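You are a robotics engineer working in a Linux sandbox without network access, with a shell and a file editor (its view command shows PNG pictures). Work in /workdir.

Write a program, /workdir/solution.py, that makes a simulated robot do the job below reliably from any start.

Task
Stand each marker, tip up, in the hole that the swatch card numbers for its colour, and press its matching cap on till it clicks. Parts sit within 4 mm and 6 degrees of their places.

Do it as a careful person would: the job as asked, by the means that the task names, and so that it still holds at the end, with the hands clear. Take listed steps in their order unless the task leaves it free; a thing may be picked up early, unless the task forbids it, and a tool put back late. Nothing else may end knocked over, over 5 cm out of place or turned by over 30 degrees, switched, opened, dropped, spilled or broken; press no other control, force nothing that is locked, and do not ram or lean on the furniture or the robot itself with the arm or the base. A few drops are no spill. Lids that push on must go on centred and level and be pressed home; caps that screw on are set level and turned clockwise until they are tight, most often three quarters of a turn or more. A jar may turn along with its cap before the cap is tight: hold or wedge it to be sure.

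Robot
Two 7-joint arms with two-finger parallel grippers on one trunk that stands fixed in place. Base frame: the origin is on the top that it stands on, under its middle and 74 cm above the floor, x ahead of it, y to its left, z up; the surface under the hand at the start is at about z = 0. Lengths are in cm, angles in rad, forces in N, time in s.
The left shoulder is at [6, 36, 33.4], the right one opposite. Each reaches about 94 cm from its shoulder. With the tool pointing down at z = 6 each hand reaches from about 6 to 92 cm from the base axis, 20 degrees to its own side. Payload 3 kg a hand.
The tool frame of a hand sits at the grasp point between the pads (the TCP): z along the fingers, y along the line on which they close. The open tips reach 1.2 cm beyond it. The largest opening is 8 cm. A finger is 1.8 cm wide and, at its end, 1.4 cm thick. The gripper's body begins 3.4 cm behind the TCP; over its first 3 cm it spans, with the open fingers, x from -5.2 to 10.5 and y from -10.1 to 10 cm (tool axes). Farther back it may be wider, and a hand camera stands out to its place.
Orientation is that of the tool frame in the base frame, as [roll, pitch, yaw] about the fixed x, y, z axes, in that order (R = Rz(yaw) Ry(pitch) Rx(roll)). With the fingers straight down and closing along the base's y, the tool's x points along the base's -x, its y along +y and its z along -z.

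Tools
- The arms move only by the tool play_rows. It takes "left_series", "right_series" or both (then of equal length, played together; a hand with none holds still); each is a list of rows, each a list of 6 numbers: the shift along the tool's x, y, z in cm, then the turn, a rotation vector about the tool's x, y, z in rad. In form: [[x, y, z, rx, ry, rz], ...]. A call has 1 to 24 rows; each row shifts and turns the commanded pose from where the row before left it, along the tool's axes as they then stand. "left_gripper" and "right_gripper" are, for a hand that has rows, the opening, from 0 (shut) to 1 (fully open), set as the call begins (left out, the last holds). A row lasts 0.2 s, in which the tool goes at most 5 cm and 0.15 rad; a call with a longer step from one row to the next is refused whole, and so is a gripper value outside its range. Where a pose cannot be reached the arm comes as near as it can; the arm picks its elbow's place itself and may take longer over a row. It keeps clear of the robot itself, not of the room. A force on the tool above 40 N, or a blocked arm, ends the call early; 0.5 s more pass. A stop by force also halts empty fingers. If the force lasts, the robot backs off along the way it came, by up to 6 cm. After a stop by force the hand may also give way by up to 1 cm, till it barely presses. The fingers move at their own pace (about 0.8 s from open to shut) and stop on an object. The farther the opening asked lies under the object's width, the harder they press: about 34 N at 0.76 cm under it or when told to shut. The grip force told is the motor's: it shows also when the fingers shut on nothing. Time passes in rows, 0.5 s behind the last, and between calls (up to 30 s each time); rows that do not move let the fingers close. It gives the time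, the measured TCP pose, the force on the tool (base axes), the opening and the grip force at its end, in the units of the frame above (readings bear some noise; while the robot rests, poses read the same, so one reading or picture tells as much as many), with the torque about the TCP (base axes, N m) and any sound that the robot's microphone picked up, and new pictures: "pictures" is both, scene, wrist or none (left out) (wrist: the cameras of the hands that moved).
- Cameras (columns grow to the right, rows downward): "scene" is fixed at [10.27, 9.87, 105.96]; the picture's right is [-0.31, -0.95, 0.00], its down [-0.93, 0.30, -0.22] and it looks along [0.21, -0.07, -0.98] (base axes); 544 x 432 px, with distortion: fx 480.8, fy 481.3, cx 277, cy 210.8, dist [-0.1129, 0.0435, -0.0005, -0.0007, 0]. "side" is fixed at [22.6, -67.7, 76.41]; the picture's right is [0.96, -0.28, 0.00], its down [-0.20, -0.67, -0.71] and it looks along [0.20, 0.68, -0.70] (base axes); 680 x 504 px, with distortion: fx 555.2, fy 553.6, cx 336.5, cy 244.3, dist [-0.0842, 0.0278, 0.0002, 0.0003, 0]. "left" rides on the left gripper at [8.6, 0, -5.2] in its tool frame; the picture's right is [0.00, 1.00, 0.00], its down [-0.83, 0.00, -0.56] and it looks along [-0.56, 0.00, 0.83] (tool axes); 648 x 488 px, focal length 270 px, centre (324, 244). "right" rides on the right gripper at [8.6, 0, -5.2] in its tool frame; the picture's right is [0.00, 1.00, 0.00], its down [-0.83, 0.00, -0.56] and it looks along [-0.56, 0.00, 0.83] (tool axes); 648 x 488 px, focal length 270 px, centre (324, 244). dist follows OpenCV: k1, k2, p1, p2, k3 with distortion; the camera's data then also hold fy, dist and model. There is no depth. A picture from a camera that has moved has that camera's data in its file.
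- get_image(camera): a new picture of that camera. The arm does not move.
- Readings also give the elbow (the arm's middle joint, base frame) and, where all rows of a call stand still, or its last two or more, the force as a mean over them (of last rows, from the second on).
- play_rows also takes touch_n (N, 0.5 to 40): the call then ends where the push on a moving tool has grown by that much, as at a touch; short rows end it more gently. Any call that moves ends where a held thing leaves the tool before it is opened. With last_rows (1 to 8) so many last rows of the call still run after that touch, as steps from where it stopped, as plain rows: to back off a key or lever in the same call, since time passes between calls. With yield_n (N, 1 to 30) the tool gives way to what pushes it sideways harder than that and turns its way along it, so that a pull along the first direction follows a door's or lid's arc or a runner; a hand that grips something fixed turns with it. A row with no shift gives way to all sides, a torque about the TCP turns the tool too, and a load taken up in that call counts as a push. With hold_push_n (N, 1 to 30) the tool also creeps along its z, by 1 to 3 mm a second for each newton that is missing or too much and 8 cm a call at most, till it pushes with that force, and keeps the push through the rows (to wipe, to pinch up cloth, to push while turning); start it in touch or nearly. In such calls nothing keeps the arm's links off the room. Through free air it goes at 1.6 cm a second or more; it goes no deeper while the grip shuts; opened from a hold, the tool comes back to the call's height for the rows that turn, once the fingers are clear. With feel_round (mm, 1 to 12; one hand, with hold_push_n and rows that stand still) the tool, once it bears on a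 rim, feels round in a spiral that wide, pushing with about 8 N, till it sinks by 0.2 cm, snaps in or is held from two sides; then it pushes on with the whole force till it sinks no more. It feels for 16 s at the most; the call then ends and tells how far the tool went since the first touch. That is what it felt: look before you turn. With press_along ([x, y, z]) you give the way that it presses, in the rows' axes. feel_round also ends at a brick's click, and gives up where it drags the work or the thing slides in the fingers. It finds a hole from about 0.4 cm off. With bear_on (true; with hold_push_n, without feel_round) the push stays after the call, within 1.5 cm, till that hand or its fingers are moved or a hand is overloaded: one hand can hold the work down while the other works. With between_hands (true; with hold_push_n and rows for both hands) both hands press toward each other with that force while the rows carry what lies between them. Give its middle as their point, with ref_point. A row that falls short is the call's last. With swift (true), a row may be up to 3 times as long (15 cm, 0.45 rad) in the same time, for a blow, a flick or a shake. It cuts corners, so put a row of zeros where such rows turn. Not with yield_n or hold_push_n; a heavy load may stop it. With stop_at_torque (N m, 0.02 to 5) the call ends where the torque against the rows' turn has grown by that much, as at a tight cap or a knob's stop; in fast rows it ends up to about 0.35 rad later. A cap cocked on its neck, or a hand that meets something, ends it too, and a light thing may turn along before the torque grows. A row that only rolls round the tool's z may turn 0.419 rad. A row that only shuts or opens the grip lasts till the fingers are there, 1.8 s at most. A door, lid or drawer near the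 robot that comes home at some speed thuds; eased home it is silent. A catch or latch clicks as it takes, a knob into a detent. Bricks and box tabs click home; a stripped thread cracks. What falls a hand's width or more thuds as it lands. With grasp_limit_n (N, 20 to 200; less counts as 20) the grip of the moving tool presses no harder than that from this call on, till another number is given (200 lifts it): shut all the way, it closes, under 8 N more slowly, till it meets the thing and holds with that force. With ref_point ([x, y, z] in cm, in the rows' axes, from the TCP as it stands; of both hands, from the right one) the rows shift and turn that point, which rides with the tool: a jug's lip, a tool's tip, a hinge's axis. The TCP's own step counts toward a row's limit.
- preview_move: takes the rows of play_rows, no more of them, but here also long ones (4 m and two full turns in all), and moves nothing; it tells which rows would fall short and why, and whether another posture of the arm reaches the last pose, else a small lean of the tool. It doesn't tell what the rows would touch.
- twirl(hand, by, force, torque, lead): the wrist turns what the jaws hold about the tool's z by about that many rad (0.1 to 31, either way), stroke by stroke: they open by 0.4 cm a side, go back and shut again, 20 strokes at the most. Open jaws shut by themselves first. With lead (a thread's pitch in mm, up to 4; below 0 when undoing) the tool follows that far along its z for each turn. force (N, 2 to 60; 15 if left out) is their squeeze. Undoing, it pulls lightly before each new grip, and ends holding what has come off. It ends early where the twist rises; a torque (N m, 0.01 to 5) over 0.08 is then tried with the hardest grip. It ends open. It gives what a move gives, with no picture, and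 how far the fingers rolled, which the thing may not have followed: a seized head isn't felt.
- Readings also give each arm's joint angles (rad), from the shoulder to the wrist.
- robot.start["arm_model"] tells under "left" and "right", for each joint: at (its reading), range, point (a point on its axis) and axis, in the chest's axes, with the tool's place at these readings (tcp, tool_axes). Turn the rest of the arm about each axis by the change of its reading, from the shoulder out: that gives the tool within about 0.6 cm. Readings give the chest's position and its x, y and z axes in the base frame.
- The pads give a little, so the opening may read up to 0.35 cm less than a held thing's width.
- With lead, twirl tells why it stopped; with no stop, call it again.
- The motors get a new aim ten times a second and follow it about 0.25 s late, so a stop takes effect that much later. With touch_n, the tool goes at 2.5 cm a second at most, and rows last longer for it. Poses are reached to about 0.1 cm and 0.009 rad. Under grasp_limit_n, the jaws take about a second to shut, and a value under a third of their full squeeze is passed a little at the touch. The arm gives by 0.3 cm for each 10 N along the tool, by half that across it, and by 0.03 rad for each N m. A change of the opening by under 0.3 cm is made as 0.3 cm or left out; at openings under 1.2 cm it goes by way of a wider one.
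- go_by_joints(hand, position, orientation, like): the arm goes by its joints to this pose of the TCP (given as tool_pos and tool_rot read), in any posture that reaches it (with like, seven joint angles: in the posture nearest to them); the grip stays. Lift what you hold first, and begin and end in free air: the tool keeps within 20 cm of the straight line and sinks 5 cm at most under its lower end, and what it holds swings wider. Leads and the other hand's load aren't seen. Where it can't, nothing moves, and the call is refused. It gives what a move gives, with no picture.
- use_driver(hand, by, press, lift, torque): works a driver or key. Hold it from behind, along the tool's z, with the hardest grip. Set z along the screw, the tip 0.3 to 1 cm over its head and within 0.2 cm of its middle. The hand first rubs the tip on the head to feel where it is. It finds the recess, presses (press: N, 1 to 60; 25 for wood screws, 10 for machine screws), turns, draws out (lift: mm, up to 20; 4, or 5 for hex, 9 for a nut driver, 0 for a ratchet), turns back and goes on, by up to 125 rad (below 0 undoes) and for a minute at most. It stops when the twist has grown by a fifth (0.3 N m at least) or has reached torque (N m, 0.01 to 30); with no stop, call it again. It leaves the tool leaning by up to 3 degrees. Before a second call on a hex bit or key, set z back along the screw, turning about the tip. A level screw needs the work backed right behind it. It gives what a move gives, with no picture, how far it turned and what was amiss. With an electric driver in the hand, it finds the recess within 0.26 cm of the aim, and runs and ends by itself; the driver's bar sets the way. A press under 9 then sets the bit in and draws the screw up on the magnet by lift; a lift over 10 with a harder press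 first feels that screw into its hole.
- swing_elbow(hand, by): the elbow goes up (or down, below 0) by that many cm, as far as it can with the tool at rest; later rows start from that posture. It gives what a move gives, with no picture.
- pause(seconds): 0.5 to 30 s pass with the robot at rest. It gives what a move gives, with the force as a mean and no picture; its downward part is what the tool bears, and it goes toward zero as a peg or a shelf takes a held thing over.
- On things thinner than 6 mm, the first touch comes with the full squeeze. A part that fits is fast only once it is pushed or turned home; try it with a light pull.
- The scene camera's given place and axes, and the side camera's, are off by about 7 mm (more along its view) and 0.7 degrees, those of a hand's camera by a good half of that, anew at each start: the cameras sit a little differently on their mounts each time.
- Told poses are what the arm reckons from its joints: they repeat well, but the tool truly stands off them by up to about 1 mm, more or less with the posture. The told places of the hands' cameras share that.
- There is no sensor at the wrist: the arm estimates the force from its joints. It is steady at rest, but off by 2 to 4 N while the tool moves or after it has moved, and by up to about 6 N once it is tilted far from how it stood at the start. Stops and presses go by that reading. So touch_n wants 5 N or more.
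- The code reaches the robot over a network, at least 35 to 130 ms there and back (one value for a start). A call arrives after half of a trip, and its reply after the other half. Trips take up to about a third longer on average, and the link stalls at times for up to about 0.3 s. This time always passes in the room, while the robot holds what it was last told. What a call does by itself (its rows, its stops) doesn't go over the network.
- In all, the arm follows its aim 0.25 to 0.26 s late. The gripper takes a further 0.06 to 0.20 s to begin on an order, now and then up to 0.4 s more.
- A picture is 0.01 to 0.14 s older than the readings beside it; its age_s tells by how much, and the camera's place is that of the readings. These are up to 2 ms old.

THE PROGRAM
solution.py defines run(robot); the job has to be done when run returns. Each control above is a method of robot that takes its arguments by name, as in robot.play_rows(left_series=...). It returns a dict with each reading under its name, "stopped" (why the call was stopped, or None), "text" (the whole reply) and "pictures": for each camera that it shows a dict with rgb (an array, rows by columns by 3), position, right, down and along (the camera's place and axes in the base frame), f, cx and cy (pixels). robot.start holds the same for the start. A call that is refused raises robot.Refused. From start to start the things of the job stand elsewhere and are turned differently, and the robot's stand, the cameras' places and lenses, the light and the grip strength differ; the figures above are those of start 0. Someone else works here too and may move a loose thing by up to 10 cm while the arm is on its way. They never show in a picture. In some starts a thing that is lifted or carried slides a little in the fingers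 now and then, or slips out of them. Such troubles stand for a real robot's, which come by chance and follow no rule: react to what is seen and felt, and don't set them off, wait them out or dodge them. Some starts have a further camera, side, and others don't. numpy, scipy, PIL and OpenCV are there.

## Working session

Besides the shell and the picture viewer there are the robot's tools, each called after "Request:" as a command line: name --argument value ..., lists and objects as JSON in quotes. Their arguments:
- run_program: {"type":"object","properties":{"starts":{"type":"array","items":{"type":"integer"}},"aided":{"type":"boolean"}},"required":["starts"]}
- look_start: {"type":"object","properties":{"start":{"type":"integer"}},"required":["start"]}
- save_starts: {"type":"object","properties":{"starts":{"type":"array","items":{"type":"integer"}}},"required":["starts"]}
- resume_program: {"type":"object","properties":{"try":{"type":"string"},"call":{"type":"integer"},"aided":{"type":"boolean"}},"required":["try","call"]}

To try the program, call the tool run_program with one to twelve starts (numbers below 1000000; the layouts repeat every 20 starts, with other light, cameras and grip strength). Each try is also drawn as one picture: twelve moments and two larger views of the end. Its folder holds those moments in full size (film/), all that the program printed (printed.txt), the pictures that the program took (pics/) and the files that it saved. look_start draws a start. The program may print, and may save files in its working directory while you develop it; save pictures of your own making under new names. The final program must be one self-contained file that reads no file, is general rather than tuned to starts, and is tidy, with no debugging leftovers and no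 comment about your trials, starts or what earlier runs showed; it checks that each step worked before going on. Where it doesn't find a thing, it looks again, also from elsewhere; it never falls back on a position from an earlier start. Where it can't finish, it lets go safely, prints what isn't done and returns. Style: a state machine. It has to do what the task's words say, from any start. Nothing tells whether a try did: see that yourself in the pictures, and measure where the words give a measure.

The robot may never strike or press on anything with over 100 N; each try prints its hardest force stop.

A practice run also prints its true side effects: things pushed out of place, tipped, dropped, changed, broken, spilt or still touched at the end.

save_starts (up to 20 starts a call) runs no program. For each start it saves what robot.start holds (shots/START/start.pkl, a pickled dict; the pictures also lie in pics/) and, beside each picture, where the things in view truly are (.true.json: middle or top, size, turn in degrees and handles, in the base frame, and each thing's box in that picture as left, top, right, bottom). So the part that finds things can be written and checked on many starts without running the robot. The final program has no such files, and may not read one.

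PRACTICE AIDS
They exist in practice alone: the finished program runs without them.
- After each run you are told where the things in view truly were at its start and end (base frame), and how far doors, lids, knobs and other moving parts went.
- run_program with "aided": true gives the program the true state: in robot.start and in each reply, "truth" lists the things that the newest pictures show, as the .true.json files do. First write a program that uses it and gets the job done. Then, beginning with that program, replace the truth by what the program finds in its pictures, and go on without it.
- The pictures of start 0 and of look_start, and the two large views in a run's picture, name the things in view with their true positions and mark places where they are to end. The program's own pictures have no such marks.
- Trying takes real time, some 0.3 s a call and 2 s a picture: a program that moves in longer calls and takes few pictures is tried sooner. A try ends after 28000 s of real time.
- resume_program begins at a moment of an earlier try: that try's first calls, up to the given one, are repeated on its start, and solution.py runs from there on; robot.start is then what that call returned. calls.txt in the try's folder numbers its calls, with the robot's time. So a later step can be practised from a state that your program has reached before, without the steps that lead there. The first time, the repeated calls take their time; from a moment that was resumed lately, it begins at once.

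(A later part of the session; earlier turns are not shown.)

View /workdir/dev/m1.png

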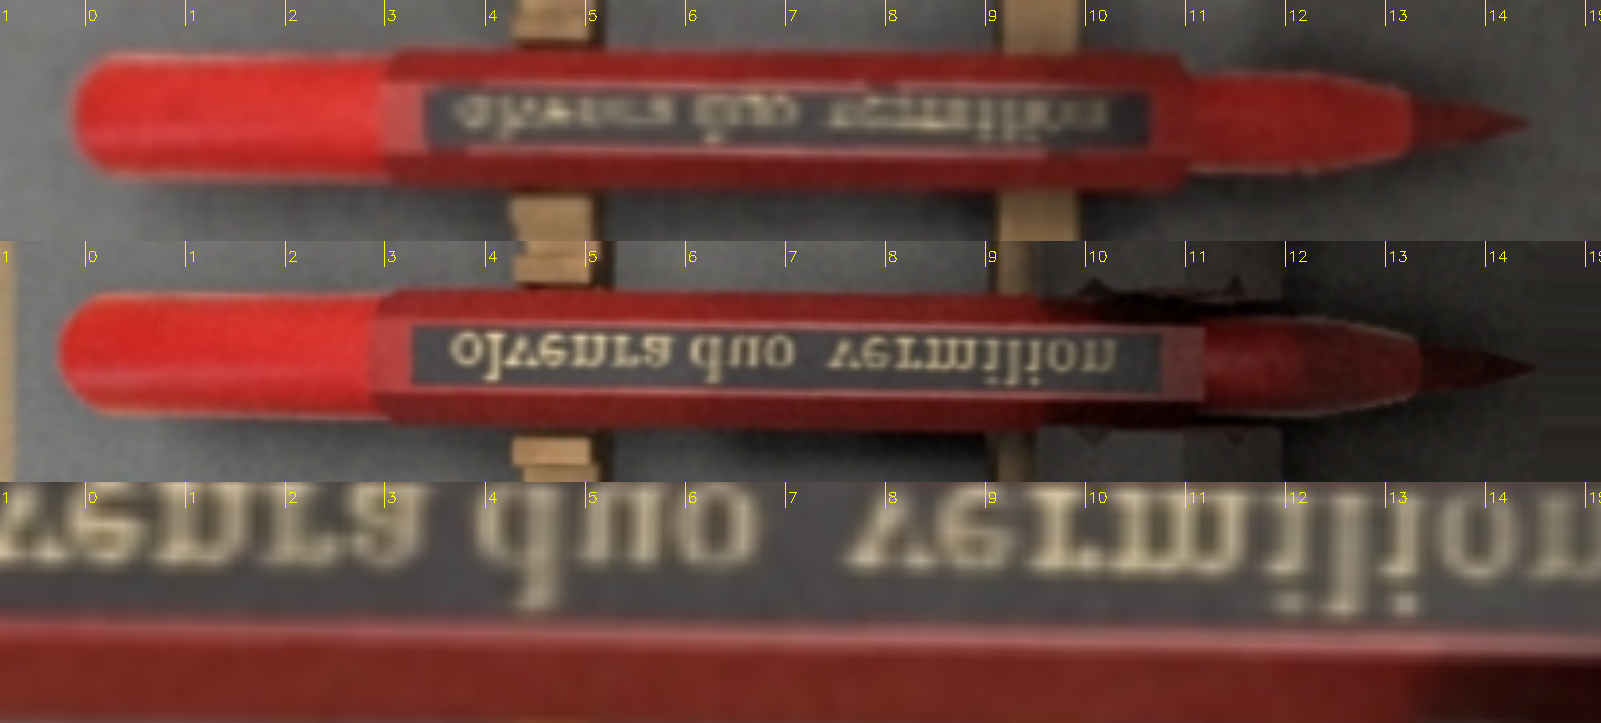

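```bash
cd /workdir; ls; ls src dev runs; wc -l src/*.py; cat src/a_basics.py src/b_arm.py
```

```text
dev
pics
runs
shots
solution.py
src
start0
dev:
base.py
cal8.pkl
e0.npy
e1.py
e2.py
e3.py
e4.py
e5.py
kin.py
lib.py
m1.png
m2.png
mont.py
rec.py
s1.py
scenes0.png
scenes12.png
scenes18.png
scenes6.png
t1.py
t2.py
t3.py
t4.py
t5.py
t6.py
v1.py
v2.py
v3.py
v4.py
v5.py

runs:
002_start0
003_start0
004_start0
005_start0
006_start0
007_start0
008_start1
008_start10
008_start12
008_start13
008_start14
008_start16
008_start17
008_start19
008_start3
008_start5
008_start7
008_start8

src:
a_basics.py
b_arm.py
c_view.py
d_parts.py
   74 src/a_basics.py
  137 src/b_arm.py
  218 src/c_view.py
  193 src/d_parts.py
  622 total
"""Stand eight markers in the holes that the swatch card gives their colours, and cap them.

Lengths are in cm, forces in N, and headings and tilts in degrees.
"""
from collections import namedtuple
from itertools import product

import cv2
import numpy as np
from scipy.optimize import least_squares, linear_sum_assignment
from scipy.spatial.transform import Rotation

UP = np.array([0.0, 0.0, 1.0])


# ---------------------------------------------------------------- geometry

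def unit(v):
    return v / np.maximum(np.linalg.norm(v, axis=-1, keepdims=True), 1e-9)


def direction(heading):
    """The level unit vector(s) with this heading."""
    a = np.radians(heading)
    return np.stack([np.cos(a), np.sin(a), np.zeros_like(a)], axis=-1)


def heading_of(v):
    return float(np.degrees(np.arctan2(v[1], v[0])))


def turn_about(axis, angle):
    x, y, z = axis
    cross = np.array([[0, -z, y], [z, 0, -x], [-y, x, 0]])
    return np.eye(3) + np.sin(angle) * cross + (1 - np.cos(angle)) * cross @ cross


def turn_between(a, b):
    """The rotation vector, in the axes of a, that turns frame a into frame b."""
    return Rotation.from_matrix(a.T @ b).as_rotvec()


def tool_frame(az, tilt):
    """Tool axes with the fingers closing level: the camera's side heads to az and is raised by tilt."""
    a, t = np.radians(az), np.radians(tilt)
    ca, sa, ct, st = np.cos(a), np.sin(a), np.cos(t), np.sin(t)
    return np.array([[ca * ct, sa, ca * st], [sa * ct, -ca, sa * st], [st, 0.0, -ct]])


class Pose(namedtuple("Pose", "pos az tilt")):
    """A pose of the TCP."""

    @property
    def rot(self):
        return tool_frame(self.az, self.tilt)

    def shifted(self, by):
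        return self._replace(pos=self.pos + by)

    def raised(self, by):
        return self.shifted(by * UP)

    def at_height(self, z):
        return self.raised(z - self.pos[2])

    def towards(self, other, share):
        return Pose(*(a + (b - a) * share for a, b in zip(self, other)))

    def line_to(self, other, step, turn):
        """Poses on the way to other, at most step cm and turn rad apart."""
        angle = np.radians(np.hypot(other.az - self.az, other.tilt - self.tilt))
        n = int(np.ceil(max(np.linalg.norm(other.pos - self.pos) / step, angle / turn, 1)))
        return [self.towards(other, (i + 1) / n) for i in range(n)]


# ---------------------------------------------------------------- arms

LENS = np.array([8.6, 0.0, -5.2])          # the hand camera's place in the tool frame
LENS_AIM = np.array([-0.56, 0.0, 0.83])    # and the way it looks
FULL_OPENING = 8.0
ROWS_PER_CALL = 24


def camera_pose(eye, az, tilt):
    """The tool pose that puts the hand camera at eye."""
    return Pose(np.asarray(eye, float) - tool_frame(az, tilt) @ LENS, az, tilt)


def viewing_pose(target, az, tilt, distance, ahead=0.0):
    """The tool pose that shows target from this distance, ahead degrees clear of the picture's middle."""
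    return camera_pose(target - distance * tool_frame(az, tilt + ahead) @ LENS_AIM, az, tilt)


class Arm:
    """One arm: its kinematics, its last readings and the pose it was last told."""

    def __init__(self, robot, name):
        self.robot, self.name = robot, name
        self.side = 1 if name == "left" else -1
        model = robot.start["arm_model"][name]
        chest = np.array(robot.start["chest position"])
        self.joint_zero = np.array(model["at"])
        self.joint_range = np.array(model["range"])
        self.joint_points = np.array(model["point"]) + chest
        self.joint_axes = unit(np.array(model["axis"]))
        self.zero_pos = np.array(model["tcp"]) + chest
        self.zero_rot = Rotation.from_matrix(np.array(model["tool_axes"]).T).as_matrix()
        self.mount = np.zeros(6)           # correction of the camera's told place: shift and turn
        self.gains = np.ones(3)            # its white balance
        self.clicked = False
        self.read(robot.start)
        self.opening = self.width
        self.aim_pos, self.aim_rot = self.pos, self.rot
        self.pose = Pose(self.pos, 180.0, 0.0)
        self.adopt_reading()

    def read(self, reply):
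        self.pos = np.array(reply[self.name + "_tool_pos"], float)
        self.rot = Rotation.from_euler("xyz", reply[self.name + "_tool_rot"]).as_matrix()
        self.joints = np.array(reply[self.name + "_joint angles"], float)
        self.force = np.array(reply[self.name + "_contact_force"], float)
        self.width = reply[self.name + "_width"]
        self.stopped = reply.get("stopped")
        heard = str(reply.get("heard") or "")
        self.clicked = self.clicked or "snap" in heard or "click" in heard

    def adopt_reading(self):
        """Take the measured pose for the commanded one."""
        self.aim_pos, self.aim_rot = self.pos, self.rot
        az = heading_of(self.rot[:, 1]) + 90
        az += 360 * round((self.pose.az - az) / 360)
        self.pose = Pose(self.pos, az, np.degrees(np.arctan2(self.rot[2, 0], -self.rot[2, 2])))

    def wound(self, az):
        """This heading as the wrist reaches it, or None where it does not."""
        middle = 180 - 80 * self.side
        az = (az - middle + 180) % 360 - 180
        return middle + az if abs(az) <= 160 else None

    def mirrored(self, az):
        """For a heading of the left hand, the one that mirrors it on this side."""
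        return 180 + self.side * (az - 180)

    def forward(self, joints):
        """TCP position and axes, and each joint's point and axis."""
        rot, shift, points, axes = np.eye(3), np.zeros(3), [], []
        for point, axis, angle in zip(self.joint_points, self.joint_axes, joints - self.joint_zero):
            points.append(rot @ point + shift)
            axes.append(rot @ axis)
            turn = turn_about(axis, angle)
            shift = shift + rot @ (point - turn @ point)
            rot = rot @ turn
        return rot @ self.zero_pos + shift, rot @ self.zero_rot, np.array(points), np.array(axes)

    def solve(self, joints, pose):
        """The least change of the joints that reaches a nearby pose, or None near their limits."""
        want = pose.rot
        for _ in range(6):
            pos, rot, points, axes = self.forward(joints)
            error = np.r_[(pose.pos - pos) / 100, 0.5 * np.cross(rot.T, want.T).sum(axis=0)]
            if np.abs(error).max() < 2e-3:
                room = np.minimum(joints - self.joint_range[:, 0], self.joint_range[:, 1] - joints)
                return joints if room.min() > 0.1 and joints[3] > 0.8 else None
            jacobian = np.vstack([np.cross(axes, pos - points).T / 100, axes.T])
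            change = jacobian.T @ np.linalg.solve(jacobian @ jacobian.T + 1e-5 * np.eye(6), error)
            if np.abs(change).max() > 0.6:
                return None
            joints = joints + change
        return None

    def play(self, poses, opening=None, **options):
        """Play one row for each pose. True if they all ran."""
        if opening is not None:
            self.opening = opening
            options[self.name + "_gripper"] = float(opening / FULL_OPENING)
        for first in range(0, len(poses), ROWS_PER_CALL):
            rows = []
            for self.pose in poses[first:first + ROWS_PER_CALL]:
                rot = self.pose.rot
                shift = self.aim_rot.T @ (self.pose.pos - self.aim_pos)
                rows.append([*shift.tolist(), *turn_between(self.aim_rot, rot).tolist()])
                self.aim_pos, self.aim_rot = self.pose.pos, rot
            self.read(self.robot.play_rows(**{self.name + "_series": rows}, **options))
            lag, twist = self.pos - self.aim_pos, turn_between(self.aim_rot, self.rot)
            if self.stopped or np.linalg.norm(lag) > 1.5 or np.linalg.norm(twist) > 0.08:
                self.adopt_reading()
                return False
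            if np.linalg.norm(self.force) < 6:
                # The commanded pose is never told: in free air the readings keep its reckoning true.
                self.aim_pos = self.aim_pos + 0.3 * lag
                self.aim_rot = self.aim_rot @ Rotation.from_rotvec(0.3 * twist).as_matrix()
        return True

    def move(self, *corners, step=4.0, turn=0.125, **options):
        """Go through these poses in straight lines, resting for a row at each corner."""
        poses, at = [], self.pose
        for corner in corners:
            poses += at.line_to(corner, step, turn) + [corner]
            at = corner
        return self.play(poses, **options)

    def feel(self, pose, force=6.0, step=0.5):
        """Go slowly to pose. True if something was touched on the way."""
        return not self.play(self.pose.line_to(pose, step, 0.05), touch_n=force)

    def set_fingers(self, opening):
        self.play([self.pose] * 5, opening=opening)

    def picture(self):
        return self.robot.get_image(camera=self.name)["pictures"][self.name]
```

```bash
cd /workdir; cat src/c_view.py src/d_parts.py
```

```text
# ---------------------------------------------------------------- pictures

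def box_corners(low, high):
    return np.array(list(product(*zip(low, high))), float)


def finger_boxes(opening):
    """One finger as boxes (low and high corner) in the tool frame, from tip to root."""
    half = opening / 2
    return [((-0.9, half, -0.8), (0.9, half + 1.45, 1.2)),
            ((-0.95, half + 0.2, -1.6), (0.95, half + 2.1, -0.8)),
            ((-1.05, half + 0.6, -3.4), (1.05, half + 2.7, -1.6))]


def sample(image, uv):
    """The image, interpolated at these pixel places."""
    flat = np.asarray(uv, np.float32).reshape(-1, 2)
    rows = np.resize(flat, (-(-len(flat) // 1024), 1024, 2))
    values = cv2.remap(image, rows, None, cv2.INTER_LINEAR, borderMode=cv2.BORDER_REPLICATE)
    return values.reshape(-1, *image.shape[2:])[:len(flat)].reshape(*uv.shape[:-1], *image.shape[2:])


def plane_grid(centre, half_u, half_v, cell, u=(1, 0, 0), v=(0, 1, 0)):
    """Points of a rectangle round centre; rows run along u, columns along v."""
    a = np.arange(-round(half_u / cell), round(half_u / cell) + 1) * cell
    b = np.arange(-round(half_v / cell), round(half_v / cell) + 1) * cell
    return centre + a[:, None, None] * np.asarray(u) + b[None, :, None] * np.asarray(v)


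def blobs(mask, least):
    """The pixel indices of each connected patch of the mask that has so many pixels."""
    count, labels, stats, _ = cv2.connectedComponentsWithStats(mask.astype(np.uint8))
    return [np.nonzero(labels == i) for i in range(1, count) if stats[i, cv2.CC_STAT_AREA] >= least]


def disc(radius):
    size = 2 * int(round(radius)) + 1
    return cv2.getStructuringElement(cv2.MORPH_ELLIPSE, (size, size))


class View:
    """A picture from a hand camera, with the place that it was taken from."""

    def __init__(self, arm):
        picture = arm.picture()
        self.arm = arm
        self.raw = cv2.GaussianBlur(np.asarray(picture["rgb"], np.float32), (0, 0), 0.6)
        self.told_eye = np.array(picture["position"], float)
        axes = np.column_stack([picture["right"], picture["down"], picture["along"]])
        self.told_rot = Rotation.from_matrix(axes).as_matrix()
        self.focal = picture["f"]
        self.middle = np.array([picture["cx"], picture["cy"]]) - 0.5
        self.tool_pos, self.tool_rot, self.opening = arm.pos, arm.rot, arm.width
        self.calibrate()

    def place(self, mount):
        self.eye = self.told_eye + self.told_rot @ mount[:3]
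        self.rot = self.told_rot @ Rotation.from_rotvec(mount[3:]).as_matrix()

    def calibrate(self):
        """Apply what is known of the camera by now."""
        self.place(self.arm.mount)
        self.rgb = self.raw * self.arm.gains.astype(np.float32)
        fingers = np.zeros(self.raw.shape[:2], np.uint8)
        for (low, high), side in product(finger_boxes(self.opening), (1, -1)):
            corners = self.tool_pos + (box_corners(low, high) * [1, side, 1]) @ self.tool_rot.T
            cv2.fillConvexPoly(fingers, cv2.convexHull(self.project(corners).astype(np.int32)), 1)
        fingers[-22:] = 1
        self.unblocked = 1 - cv2.dilate(fingers, disc(3)).astype(np.float32)
        self.unblocked[:2] = self.unblocked[:, :2] = self.unblocked[:, -2:] = 0

    def project(self, points):
        local = (points - self.eye) @ self.rot
        return self.middle + self.focal * local[..., :2] / np.maximum(local[..., 2:], 0.05)

    def rays(self, uv):
        flat = (uv - self.middle) / self.focal
        return unit(np.concatenate([flat, np.ones_like(flat[..., :1])], axis=-1) @ self.rot.T)

    def at_height(self, uv, z):
        rays = self.rays(uv)
        return self.eye + rays * (z - self.eye[2]) / np.minimum(rays[..., 2:], -1e-3)

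    def shows(self, points):
        """Which of these points are in the picture and not behind the fingers."""
        return sample(self.unblocked, self.project(points)) > 0.99

    def colours(self, points):
        return sample(self.rgb, self.project(points))

    def steepness(self, points):
        """The sine of the angle at which the camera looks down on these points."""
        return -unit(points - self.eye)[..., 2]


def hue_and_saturation(rgb):
    """Hue in degrees, and saturation from 0 to 1."""
    red, green, blue = np.moveaxis(rgb, -1, 0)
    hue = np.degrees(np.arctan2(np.sqrt(3) * (green - blue), 2 * red - green - blue)) % 360
    top = rgb.max(axis=-1)
    return hue, (top - rgb.min(axis=-1)) / (top + 4)


def hue_gap(a, b):
    return (a - b + 180) % 360 - 180


def ramp(value, low, high):
    return np.clip((value - low) / (high - low), 0, 1)


def wooden(rgb):
    hue, saturation = hue_and_saturation(rgb)
    return (np.abs(hue_gap(hue, 35)) < 9) & (saturation > 0.17)


# ---------------------------------------------------------------- the block's holes

HOLE_COUNT = 8
HOLE_RADIUS = 0.72
HOLE_DEPTH = 3.65
BLOCK_HEIGHT = 4.25
MAT_THICKNESS = 1.1


def hole_response(view, grid, cell):
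    """How much each point of a level grid looks like the middle of a dark hole in a light top."""
    red = view.colours(grid)[..., 0]
    radius = HOLE_RADIUS / cell
    core = cv2.dilate(red, disc(0.62 * radius))
    ring = disc(1.6 * radius).astype(np.float32)
    ring -= cv2.copyMakeBorder(disc(1.2 * radius), *[(len(ring) - len(disc(1.2 * radius))) // 2] * 4, cv2.BORDER_CONSTANT)
    rim = cv2.filter2D(red, -1, ring / ring.sum())
    return np.clip(1 - core / (rim + 1), 0, 1) * view.shows(grid)


def find_holes(view):
    """The holes' rough places, in an order of rows, from a view of the whole work place; or None."""
    cell, top = 0.1, BLOCK_HEIGHT + MAT_THICKNESS
    grid = plane_grid(np.array([view.eye[0] - 8, view.eye[1], top]), 26, 36, cell)
    response = cv2.GaussianBlur(hole_response(view, grid, cell), (0, 0), 1.5)
    hue, saturation = hue_and_saturation(view.colours(grid))
    warm = (np.abs(hue_gap(hue, 35)) < 20) & (saturation > 0.22)
    response *= cv2.blur(warm.astype(np.float32), (33, 33)) > 0.7
    peaks = (response == cv2.dilate(response, disc(2.5 / cell))) & (response > 0.15)
    points, strength = grid[peaks], response[peaks]
    points = points[np.argsort(-strength)[:HOLE_COUNT + 3]]
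    for middle in points:
        group = points[np.linalg.norm(points - middle, axis=1) < 12][:HOLE_COUNT]
        if len(group) < HOLE_COUNT:
            continue
        spread = group - group.mean(axis=0)
        along, across = np.linalg.svd(spread)[2][:2]
        rows = np.argsort(spread @ across).reshape(2, -1)
        if np.ptp((spread @ across)[rows], axis=1).max() < 0.8:
            return np.concatenate([group[row[np.argsort(spread[row] @ along)]] for row in rows])
    return None


def spot_holes(view, holes, reach=1.0):
    """Where the picture shows holes that are expected within reach of these places: {index: pixel}."""
    cell = 0.08
    seen = [i for i, hole in enumerate(holes)
            if view.steepness(hole) > 0.35 and view.shows(plane_grid(hole, 1, 1, 1)).all()]
    if not seen:
        return {}
    edge = int(1.3 / cell)
    grids = [plane_grid(holes[i], reach + 1.3, reach + 1.3, cell) for i in seen]
    total = sum(hole_response(view, grid, cell) for grid in grids)[edge:-edge, edge:-edge]
    best = np.unravel_index(cv2.GaussianBlur(total, (0, 0), 1.5).argmax(), total.shape)
    spokes, radii = direction(np.arange(0, 360, 10.0)), np.arange(0.3, 1.15, 0.025)
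    found = {}
    for i, grid in zip(seen, grids):
        centre = grid[best[0] + edge, best[1] + edge]
        for _ in range(3):
            red = view.colours(centre + spokes[:, None] * radii[:, None])[..., 0]
            rise = cv2.GaussianBlur(np.gradient(red, axis=1), (0, 0), sigmaX=2.0, sigmaY=0.1)
            rim, weights = radii[rise.argmax(axis=1)], np.ones(len(spokes))
            terms = np.column_stack([spokes[:, :2], weights])
            for _ in range(5):
                fit = np.linalg.lstsq(terms * weights[:, None], rim * weights, rcond=None)[0]
                misfit = np.abs(terms @ fit - rim)
                weights = 1 / (1 + (misfit / 0.05) ** 2)
            centre = centre + [fit[0], fit[1], 0]
        dark = np.median(red[:, :6]) < 0.75 * np.median(red[:, -6:])
        if dark and abs(fit[2] - HOLE_RADIUS) < 0.14 and np.quantile(misfit, 0.75) < 0.06:
            found[i] = view.project(centre)
    return found


def calibrate_cameras(views, holes):
    """Fit the cameras' mounts and the holes' places to all views. The holes, or None if they disagree."""
    arms = list(dict.fromkeys(view.arm for view in views))
    likely = np.tile([0.5, 0.5, 0.8, 0.01, 0.01, 0.01], len(arms))

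    def unpack(x):
        for arm, mount in zip(arms, x[:len(likely)].reshape(-1, 6)):
            arm.mount = mount
        for view in views:
            view.place(view.arm.mount)
        return np.column_stack([x[len(likely):-1].reshape(-1, 2), np.full(len(holes), x[-1])])

    def errors(x):
        points = unpack(x)
        misses = [view.project(points[list(spots)]) - list(spots.values())
                  for view, spots in zip(views, sightings) if spots]
        return np.concatenate([np.concatenate(misses).ravel(), 0.5 * x[:len(likely)] / likely])

    for reach in (1.2, 0.4):
        sightings = [spot_holes(view, holes, reach) for view in views]
        if any(sum(len(s) >= 4 for v, s in zip(views, sightings) if v.arm is arm) < 3 for arm in arms):
            return None
        start = np.concatenate([*(arm.mount for arm in arms), holes[:, :2].ravel(), holes[:1, 2]])
        fit = least_squares(errors, start, loss="soft_l1", x_scale="jac")
        holes = unpack(fit.x)
    return holes if np.median(np.abs(fit.fun)) < 0.8 else None


# ---------------------------------------------------------------- markers and caps in pictures

class Colour(namedtuple("Colour", "hue saturation")):
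    def match(self, rgb):
        """From 0 to 1: how well these pixels fit the colour, in light or shade."""
        hue, saturation = hue_and_saturation(rgb)
        near = np.exp(-(hue_gap(hue, self.hue) / 8.5) ** 4)
        return near * ramp(saturation, 0.4 * self.saturation, 0.68 * self.saturation)


def neutral(rgb):
    return 1 - ramp(hue_and_saturation(rgb)[1], 0.14, 0.28)


class Axis(namedtuple("Axis", "end way")):
    """Where a part is: the end that goes down (a marker's tail, a cap's mouth) and the way to its other end."""

    def at(self, station):
        return self.end + np.asarray(station)[..., None] * self.way

    def in_frame(self, pos, rot):
        return Axis((self.end - pos) @ rot, self.way @ rot)

    def from_frame(self, pos, rot):
        return Axis(pos + rot @ self.end, rot @ self.way)


# sides: (station, radius, kind of edge) along the outline.  rims: (station, radius, kind, +1 where it faces
# the far end).  skin, white, around: (station, sideways) of spots that show its colour, are white, are off it.
Shape = namedtuple("Shape", "name length radius profile sides rims skin white around anchor turn_step")
PAINT, FACETS, WHITE, STEP = range(4)


def marker_shape():
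    profile = np.array([(0, 0.6), (3.0, 0.6), (3.1, 0.66), (10.9, 0.66), (11.0, 0.5), (12.35, 0.5),
                        (13.25, 0.3), (13.3, 0.22), (14.3, 0.03)])
    stations = [*np.arange(0.3, 2.8, 0.3), *np.arange(3.5, 10.8, 0.6), *np.arange(11.3, 13.1, 0.3), 13.5, 13.75]
    sides = [(s, np.interp(s, *profile.T), FACETS if 3 < s < 11 else PAINT) for s in stations]
    rims = [(0.03, 0.58, PAINT, -1), (13.25, 0.27, STEP, 1)]
    skin = [*product((0.4, 1.0, 1.7, 2.4), (-0.35, 0, 0.35)), *product((11.3, 11.9, 12.4), (-0.2, 0.2)), (12.9, 0)]
    around = [*product((0.5, 2, 4, 7, 10), (-1.15, 1.15)), *product((13.2, 13.7), (-0.65, 0.65)),
              *product((-0.5, -0.9, 14.8), (-0.3, 0.3))]
    return Shape("marker", 14.3, 0.62, profile, np.array(sides), rims, np.array(skin), None, np.array(around), 1.5, 3.0)


def cap_shape():
    profile = np.array([(0, 0.7), (4.6, 0.7)])
    sides = [(s, 0.7, WHITE if s < 1.8 else PAINT) for s in (*np.arange(0.25, 1.6, 0.25), *np.arange(2.1, 4.4, 0.25))]
    rims = [(0.0, 0.69, WHITE, -1), (1.8, 0.7, PAINT, -1), (4.55, 0.66, PAINT, 1)]
    skin = [*product((2.2, 2.7, 3.2, 3.7, 4.2), (-0.4, 0, 0.4))]
    white = [*product((0.4, 0.9, 1.4), (-0.35, 0, 0.35))]
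    around = [*product((2.2, 3.2, 4.2), (-1.15, 1.15)), *product((5.15, 5.5), (-0.3, 0.3))]
    return Shape("cap", 4.6, 0.7, profile, np.array(sides), rims, np.array(skin), np.array(white), np.array(around), 3.2, 10.0)


MARKER, CAP = marker_shape(), cap_shape()


def likeness(view, shape, colour, ends, ways):
    """From 0 to 1 for each of these axes: how much the picture looks as if the part were there."""
    ends, ways = np.atleast_2d(ends), np.atleast_2d(ways)
    sideways = unit(np.cross(ways, view.eye - ends))

    def look(spots):
        points = ends[:, None] + spots[:, :1] * ways[:, None] + spots[:, 1:] * sideways[:, None]
        uv = view.project(points)
        return sample(view.rgb, uv), sample(view.unblocked, uv)

    def mean(values, seen, unseen):
        return ((values * seen).sum(axis=1) + 0.2 * unseen * (1 - seen).sum(axis=1)) / (0.8 * seen + 0.2).sum(axis=1)

    skin, skin_seen = look(shape.skin)
    around, around_seen = look(shape.around)
    score = mean(colour.match(skin), skin_seen, 0) * (1 - mean(colour.match(around), around_seen, 0.3)) ** 2
    if shape.white is not None:
        white, white_seen = look(shape.white)
        shade = np.median(skin.min(axis=-1), axis=1)[:, None] + 15
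        bright = ramp(white.mean(axis=-1), shade, 1.35 * np.maximum(shade, np.median(around.mean(axis=-1), axis=1)[:, None]))
        score *= 0.1 + 0.9 * mean(neutral(white) * (0.4 + 0.6 * bright), white_seen, 0)
    return score


def search_picture(view, shape, colour, grid):
    """The best guess at a lying part whose coloured end is at one of these points: (likeness, axis)."""
    seeds = grid[(colour.match(view.colours(grid)) > 0.5) & view.shows(grid)]
    if not len(seeds):
        return 0.0, None
    seeds = seeds[::1 + len(seeds) // 400]
    ways = np.tile(direction(np.arange(0, 360, shape.turn_step)), (len(seeds), 1))
    ends = np.repeat(seeds, len(ways) // len(seeds), axis=0) - shape.anchor * ways
    scores = likeness(view, shape, colour, ends, ways)
    best = scores.argmax()
    return scores[best], Axis(ends[best], ways[best])


def outline(view, shape, axis):
    """The edges that a part shows: stations, offsets from its axis, kinds and outward normals in the picture."""
    to_eye = view.eye - axis.end
    eye_station = to_eye @ axis.way
    facing = to_eye - eye_station * axis.way
    distance, facing = max(np.linalg.norm(facing), 1.0), unit(facing)
    beside = np.cross(axis.way, facing)
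    edges = []
    for (station, radius, kind), side in product(shape.sides, (1, -1)):
        lean = radius / distance
        offset = radius * (lean * facing + side * np.sqrt(1 - lean ** 2) * beside)
        edges.append((station, offset, kind, axis.way, side * beside))
    for (station, radius, kind, faces), angle in product(shape.rims, np.radians([-45, -22, 0, 22, 45])):
        open_end = min(station, shape.length - station) < 0.1 and (eye_station - station) * faces > 0
        front = -facing if open_end else facing
        offset = radius * (np.cos(angle) * front + np.sin(angle) * beside)
        edges.append((station, offset, kind, np.cos(angle) * beside - np.sin(angle) * front, faces * axis.way))
    stations, offsets, kinds, tangents, outwards = map(np.array, zip(*edges))
    points = axis.at(stations) + offsets
    uv = view.project(points)
    normals = unit(view.project(points + 0.01 * tangents) - uv)[:, ::-1] * [1, -1]
    normals *= np.sign(((view.project(points + 0.01 * outwards) - uv) * normals).sum(axis=1))[:, None]
    seen = view.shows(points)
    return stations[seen], offsets[seen], kinds[seen], normals[seen]


def trace_edges(view, colour, uv, normals, kinds, reach):
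    """Look along each normal for the edge that belongs there: its place and a weight from 0 to 1."""
    steps = np.arange(-reach - 4, reach + 4.1, 0.5)
    line = uv[:, None] + steps[:, None] * normals[:, None]
    along = normals[:, None, ::-1] * [1, -1]
    rgb = sum(sample(view.rgb, line + k * along) for k in (-1.2, 0, 1.2)) / 3
    tone = np.sqrt(rgb + 4)
    change = np.linalg.norm(tone[:, 2:] - tone[:, :-2], axis=-1)[:, 7:-7]
    own = np.where((kinds == WHITE)[:, None], neutral(rgb), colour.match(rgb))
    own = cv2.blur(own.astype(np.float32), (5, 1))
    inside, outside = own[:, 3:-13], own[:, 13:-3]
    gate = np.where((kinds >= WHITE)[:, None], inside, np.maximum(inside - outside, 0))
    score = change * gate * np.exp(-0.5 * (steps[8:-8] / (reach + 1)) ** 2)
    rows, best = np.arange(len(uv)), score[:, 1:-1].argmax(axis=1) + 1
    for _ in range(2):
        best = np.clip(best + np.argmax([change[rows, best + k] for k in (-1, 0, 1)], axis=0) - 1, 1, change.shape[1] - 2)
    before, peak, after = (change[rows, best + k] for k in (-1, 0, 1))
    fine = np.clip(0.5 * (after - before) / np.maximum(2 * peak - before - after, 1e-3), -0.5, 0.5)
    return uv + (steps[8:-8][best] + 0.5 * fine)[:, None] * normals, ramp(score.max(axis=1), 0.1, 0.6)


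def fit_outline(views, shape, colour, axis, beliefs, doubt):
    """Fit a part's outline to the views, from a guess that is within doubt cm.

    A belief (station, way, value, tolerance) says where a point of its axis lies along some way.
    Gives the axis and the share of the outline that the pictures bear out.
    """
    support = 0.0
    for share in (1.0, 0.6, 0.3, 0.12, 0.0, 0.0):
        traces = []
        for view in views:
            stations, offsets, kinds, normals = outline(view, shape, axis)
            if len(stations) < 6:
                continue
            scale = view.focal / np.linalg.norm(axis.at(shape.length / 2) - view.eye)
            uv = view.project(axis.at(stations) + offsets)
            found, weights = trace_edges(view, colour, uv, normals, kinds, np.ceil(2 + share * doubt * scale))
            traces.append((view, stations, offsets, kinds, normals, found, weights, scale))
        if not traces:
            return axis, 0.0
        start = axis
        swings = np.linalg.svd(start.way[None])[2][1:]

        def moved(x):
            return Axis(start.end + x[:3], unit(start.way + x[3:5] @ swings / shape.length))

        def errors(x):
            # Each view may sit a little off, and its edges and the barrel's facets look a little wide or narrow.
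            trial, misses, doubts = moved(x), [], [x[:5] / 20]
            for trace, (du, dv, wide, facets) in zip(traces, x[5:].reshape(-1, 4)):
                view, stations, offsets, kinds, normals, found, _, scale = trace
                uv = view.project(trial.at(stations) + offsets) + [du, dv]
                misses.append(((uv - found) * normals).sum(axis=1) + wide * (kinds != STEP) + facets * (kinds == FACETS))
                slack = 0.04 * scale if len(traces) > 1 else 0.01
                doubts.append([du / slack, dv / slack, wide / 0.35, facets / (0.05 * scale)])
            doubts.append([(trial.at(s) @ way - value) / tolerance for s, way, value, tolerance in beliefs])
            return np.concatenate(misses), np.concatenate(doubts)

        x = np.zeros(5 + 4 * len(traces))
        strength = np.concatenate([trace[6] for trace in traces])
        misses, doubts = errors(x)
        slopes = np.array([np.concatenate(errors(x + d)) for d in 1e-3 * np.eye(len(x))]).T
        slopes = (slopes - np.r_[misses, doubts][:, None]) / 1e-3
        for spread in np.geomspace(1 + 1.5 * share * doubt * traces[0][7], 0.8, 8):
            weights = np.r_[np.sqrt(strength) / (1 + (misses / spread) ** 2) / 0.9, np.ones(len(doubts))]
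            x -= np.linalg.lstsq(slopes * weights[:, None], np.r_[misses, doubts] * weights, rcond=None)[0]
            misses, doubts = errors(x)
        axis = moved(x)
        support = float(np.mean(np.minimum(2 * strength, 1) * (np.abs(misses) < 1.3)))
    return axis, support
```

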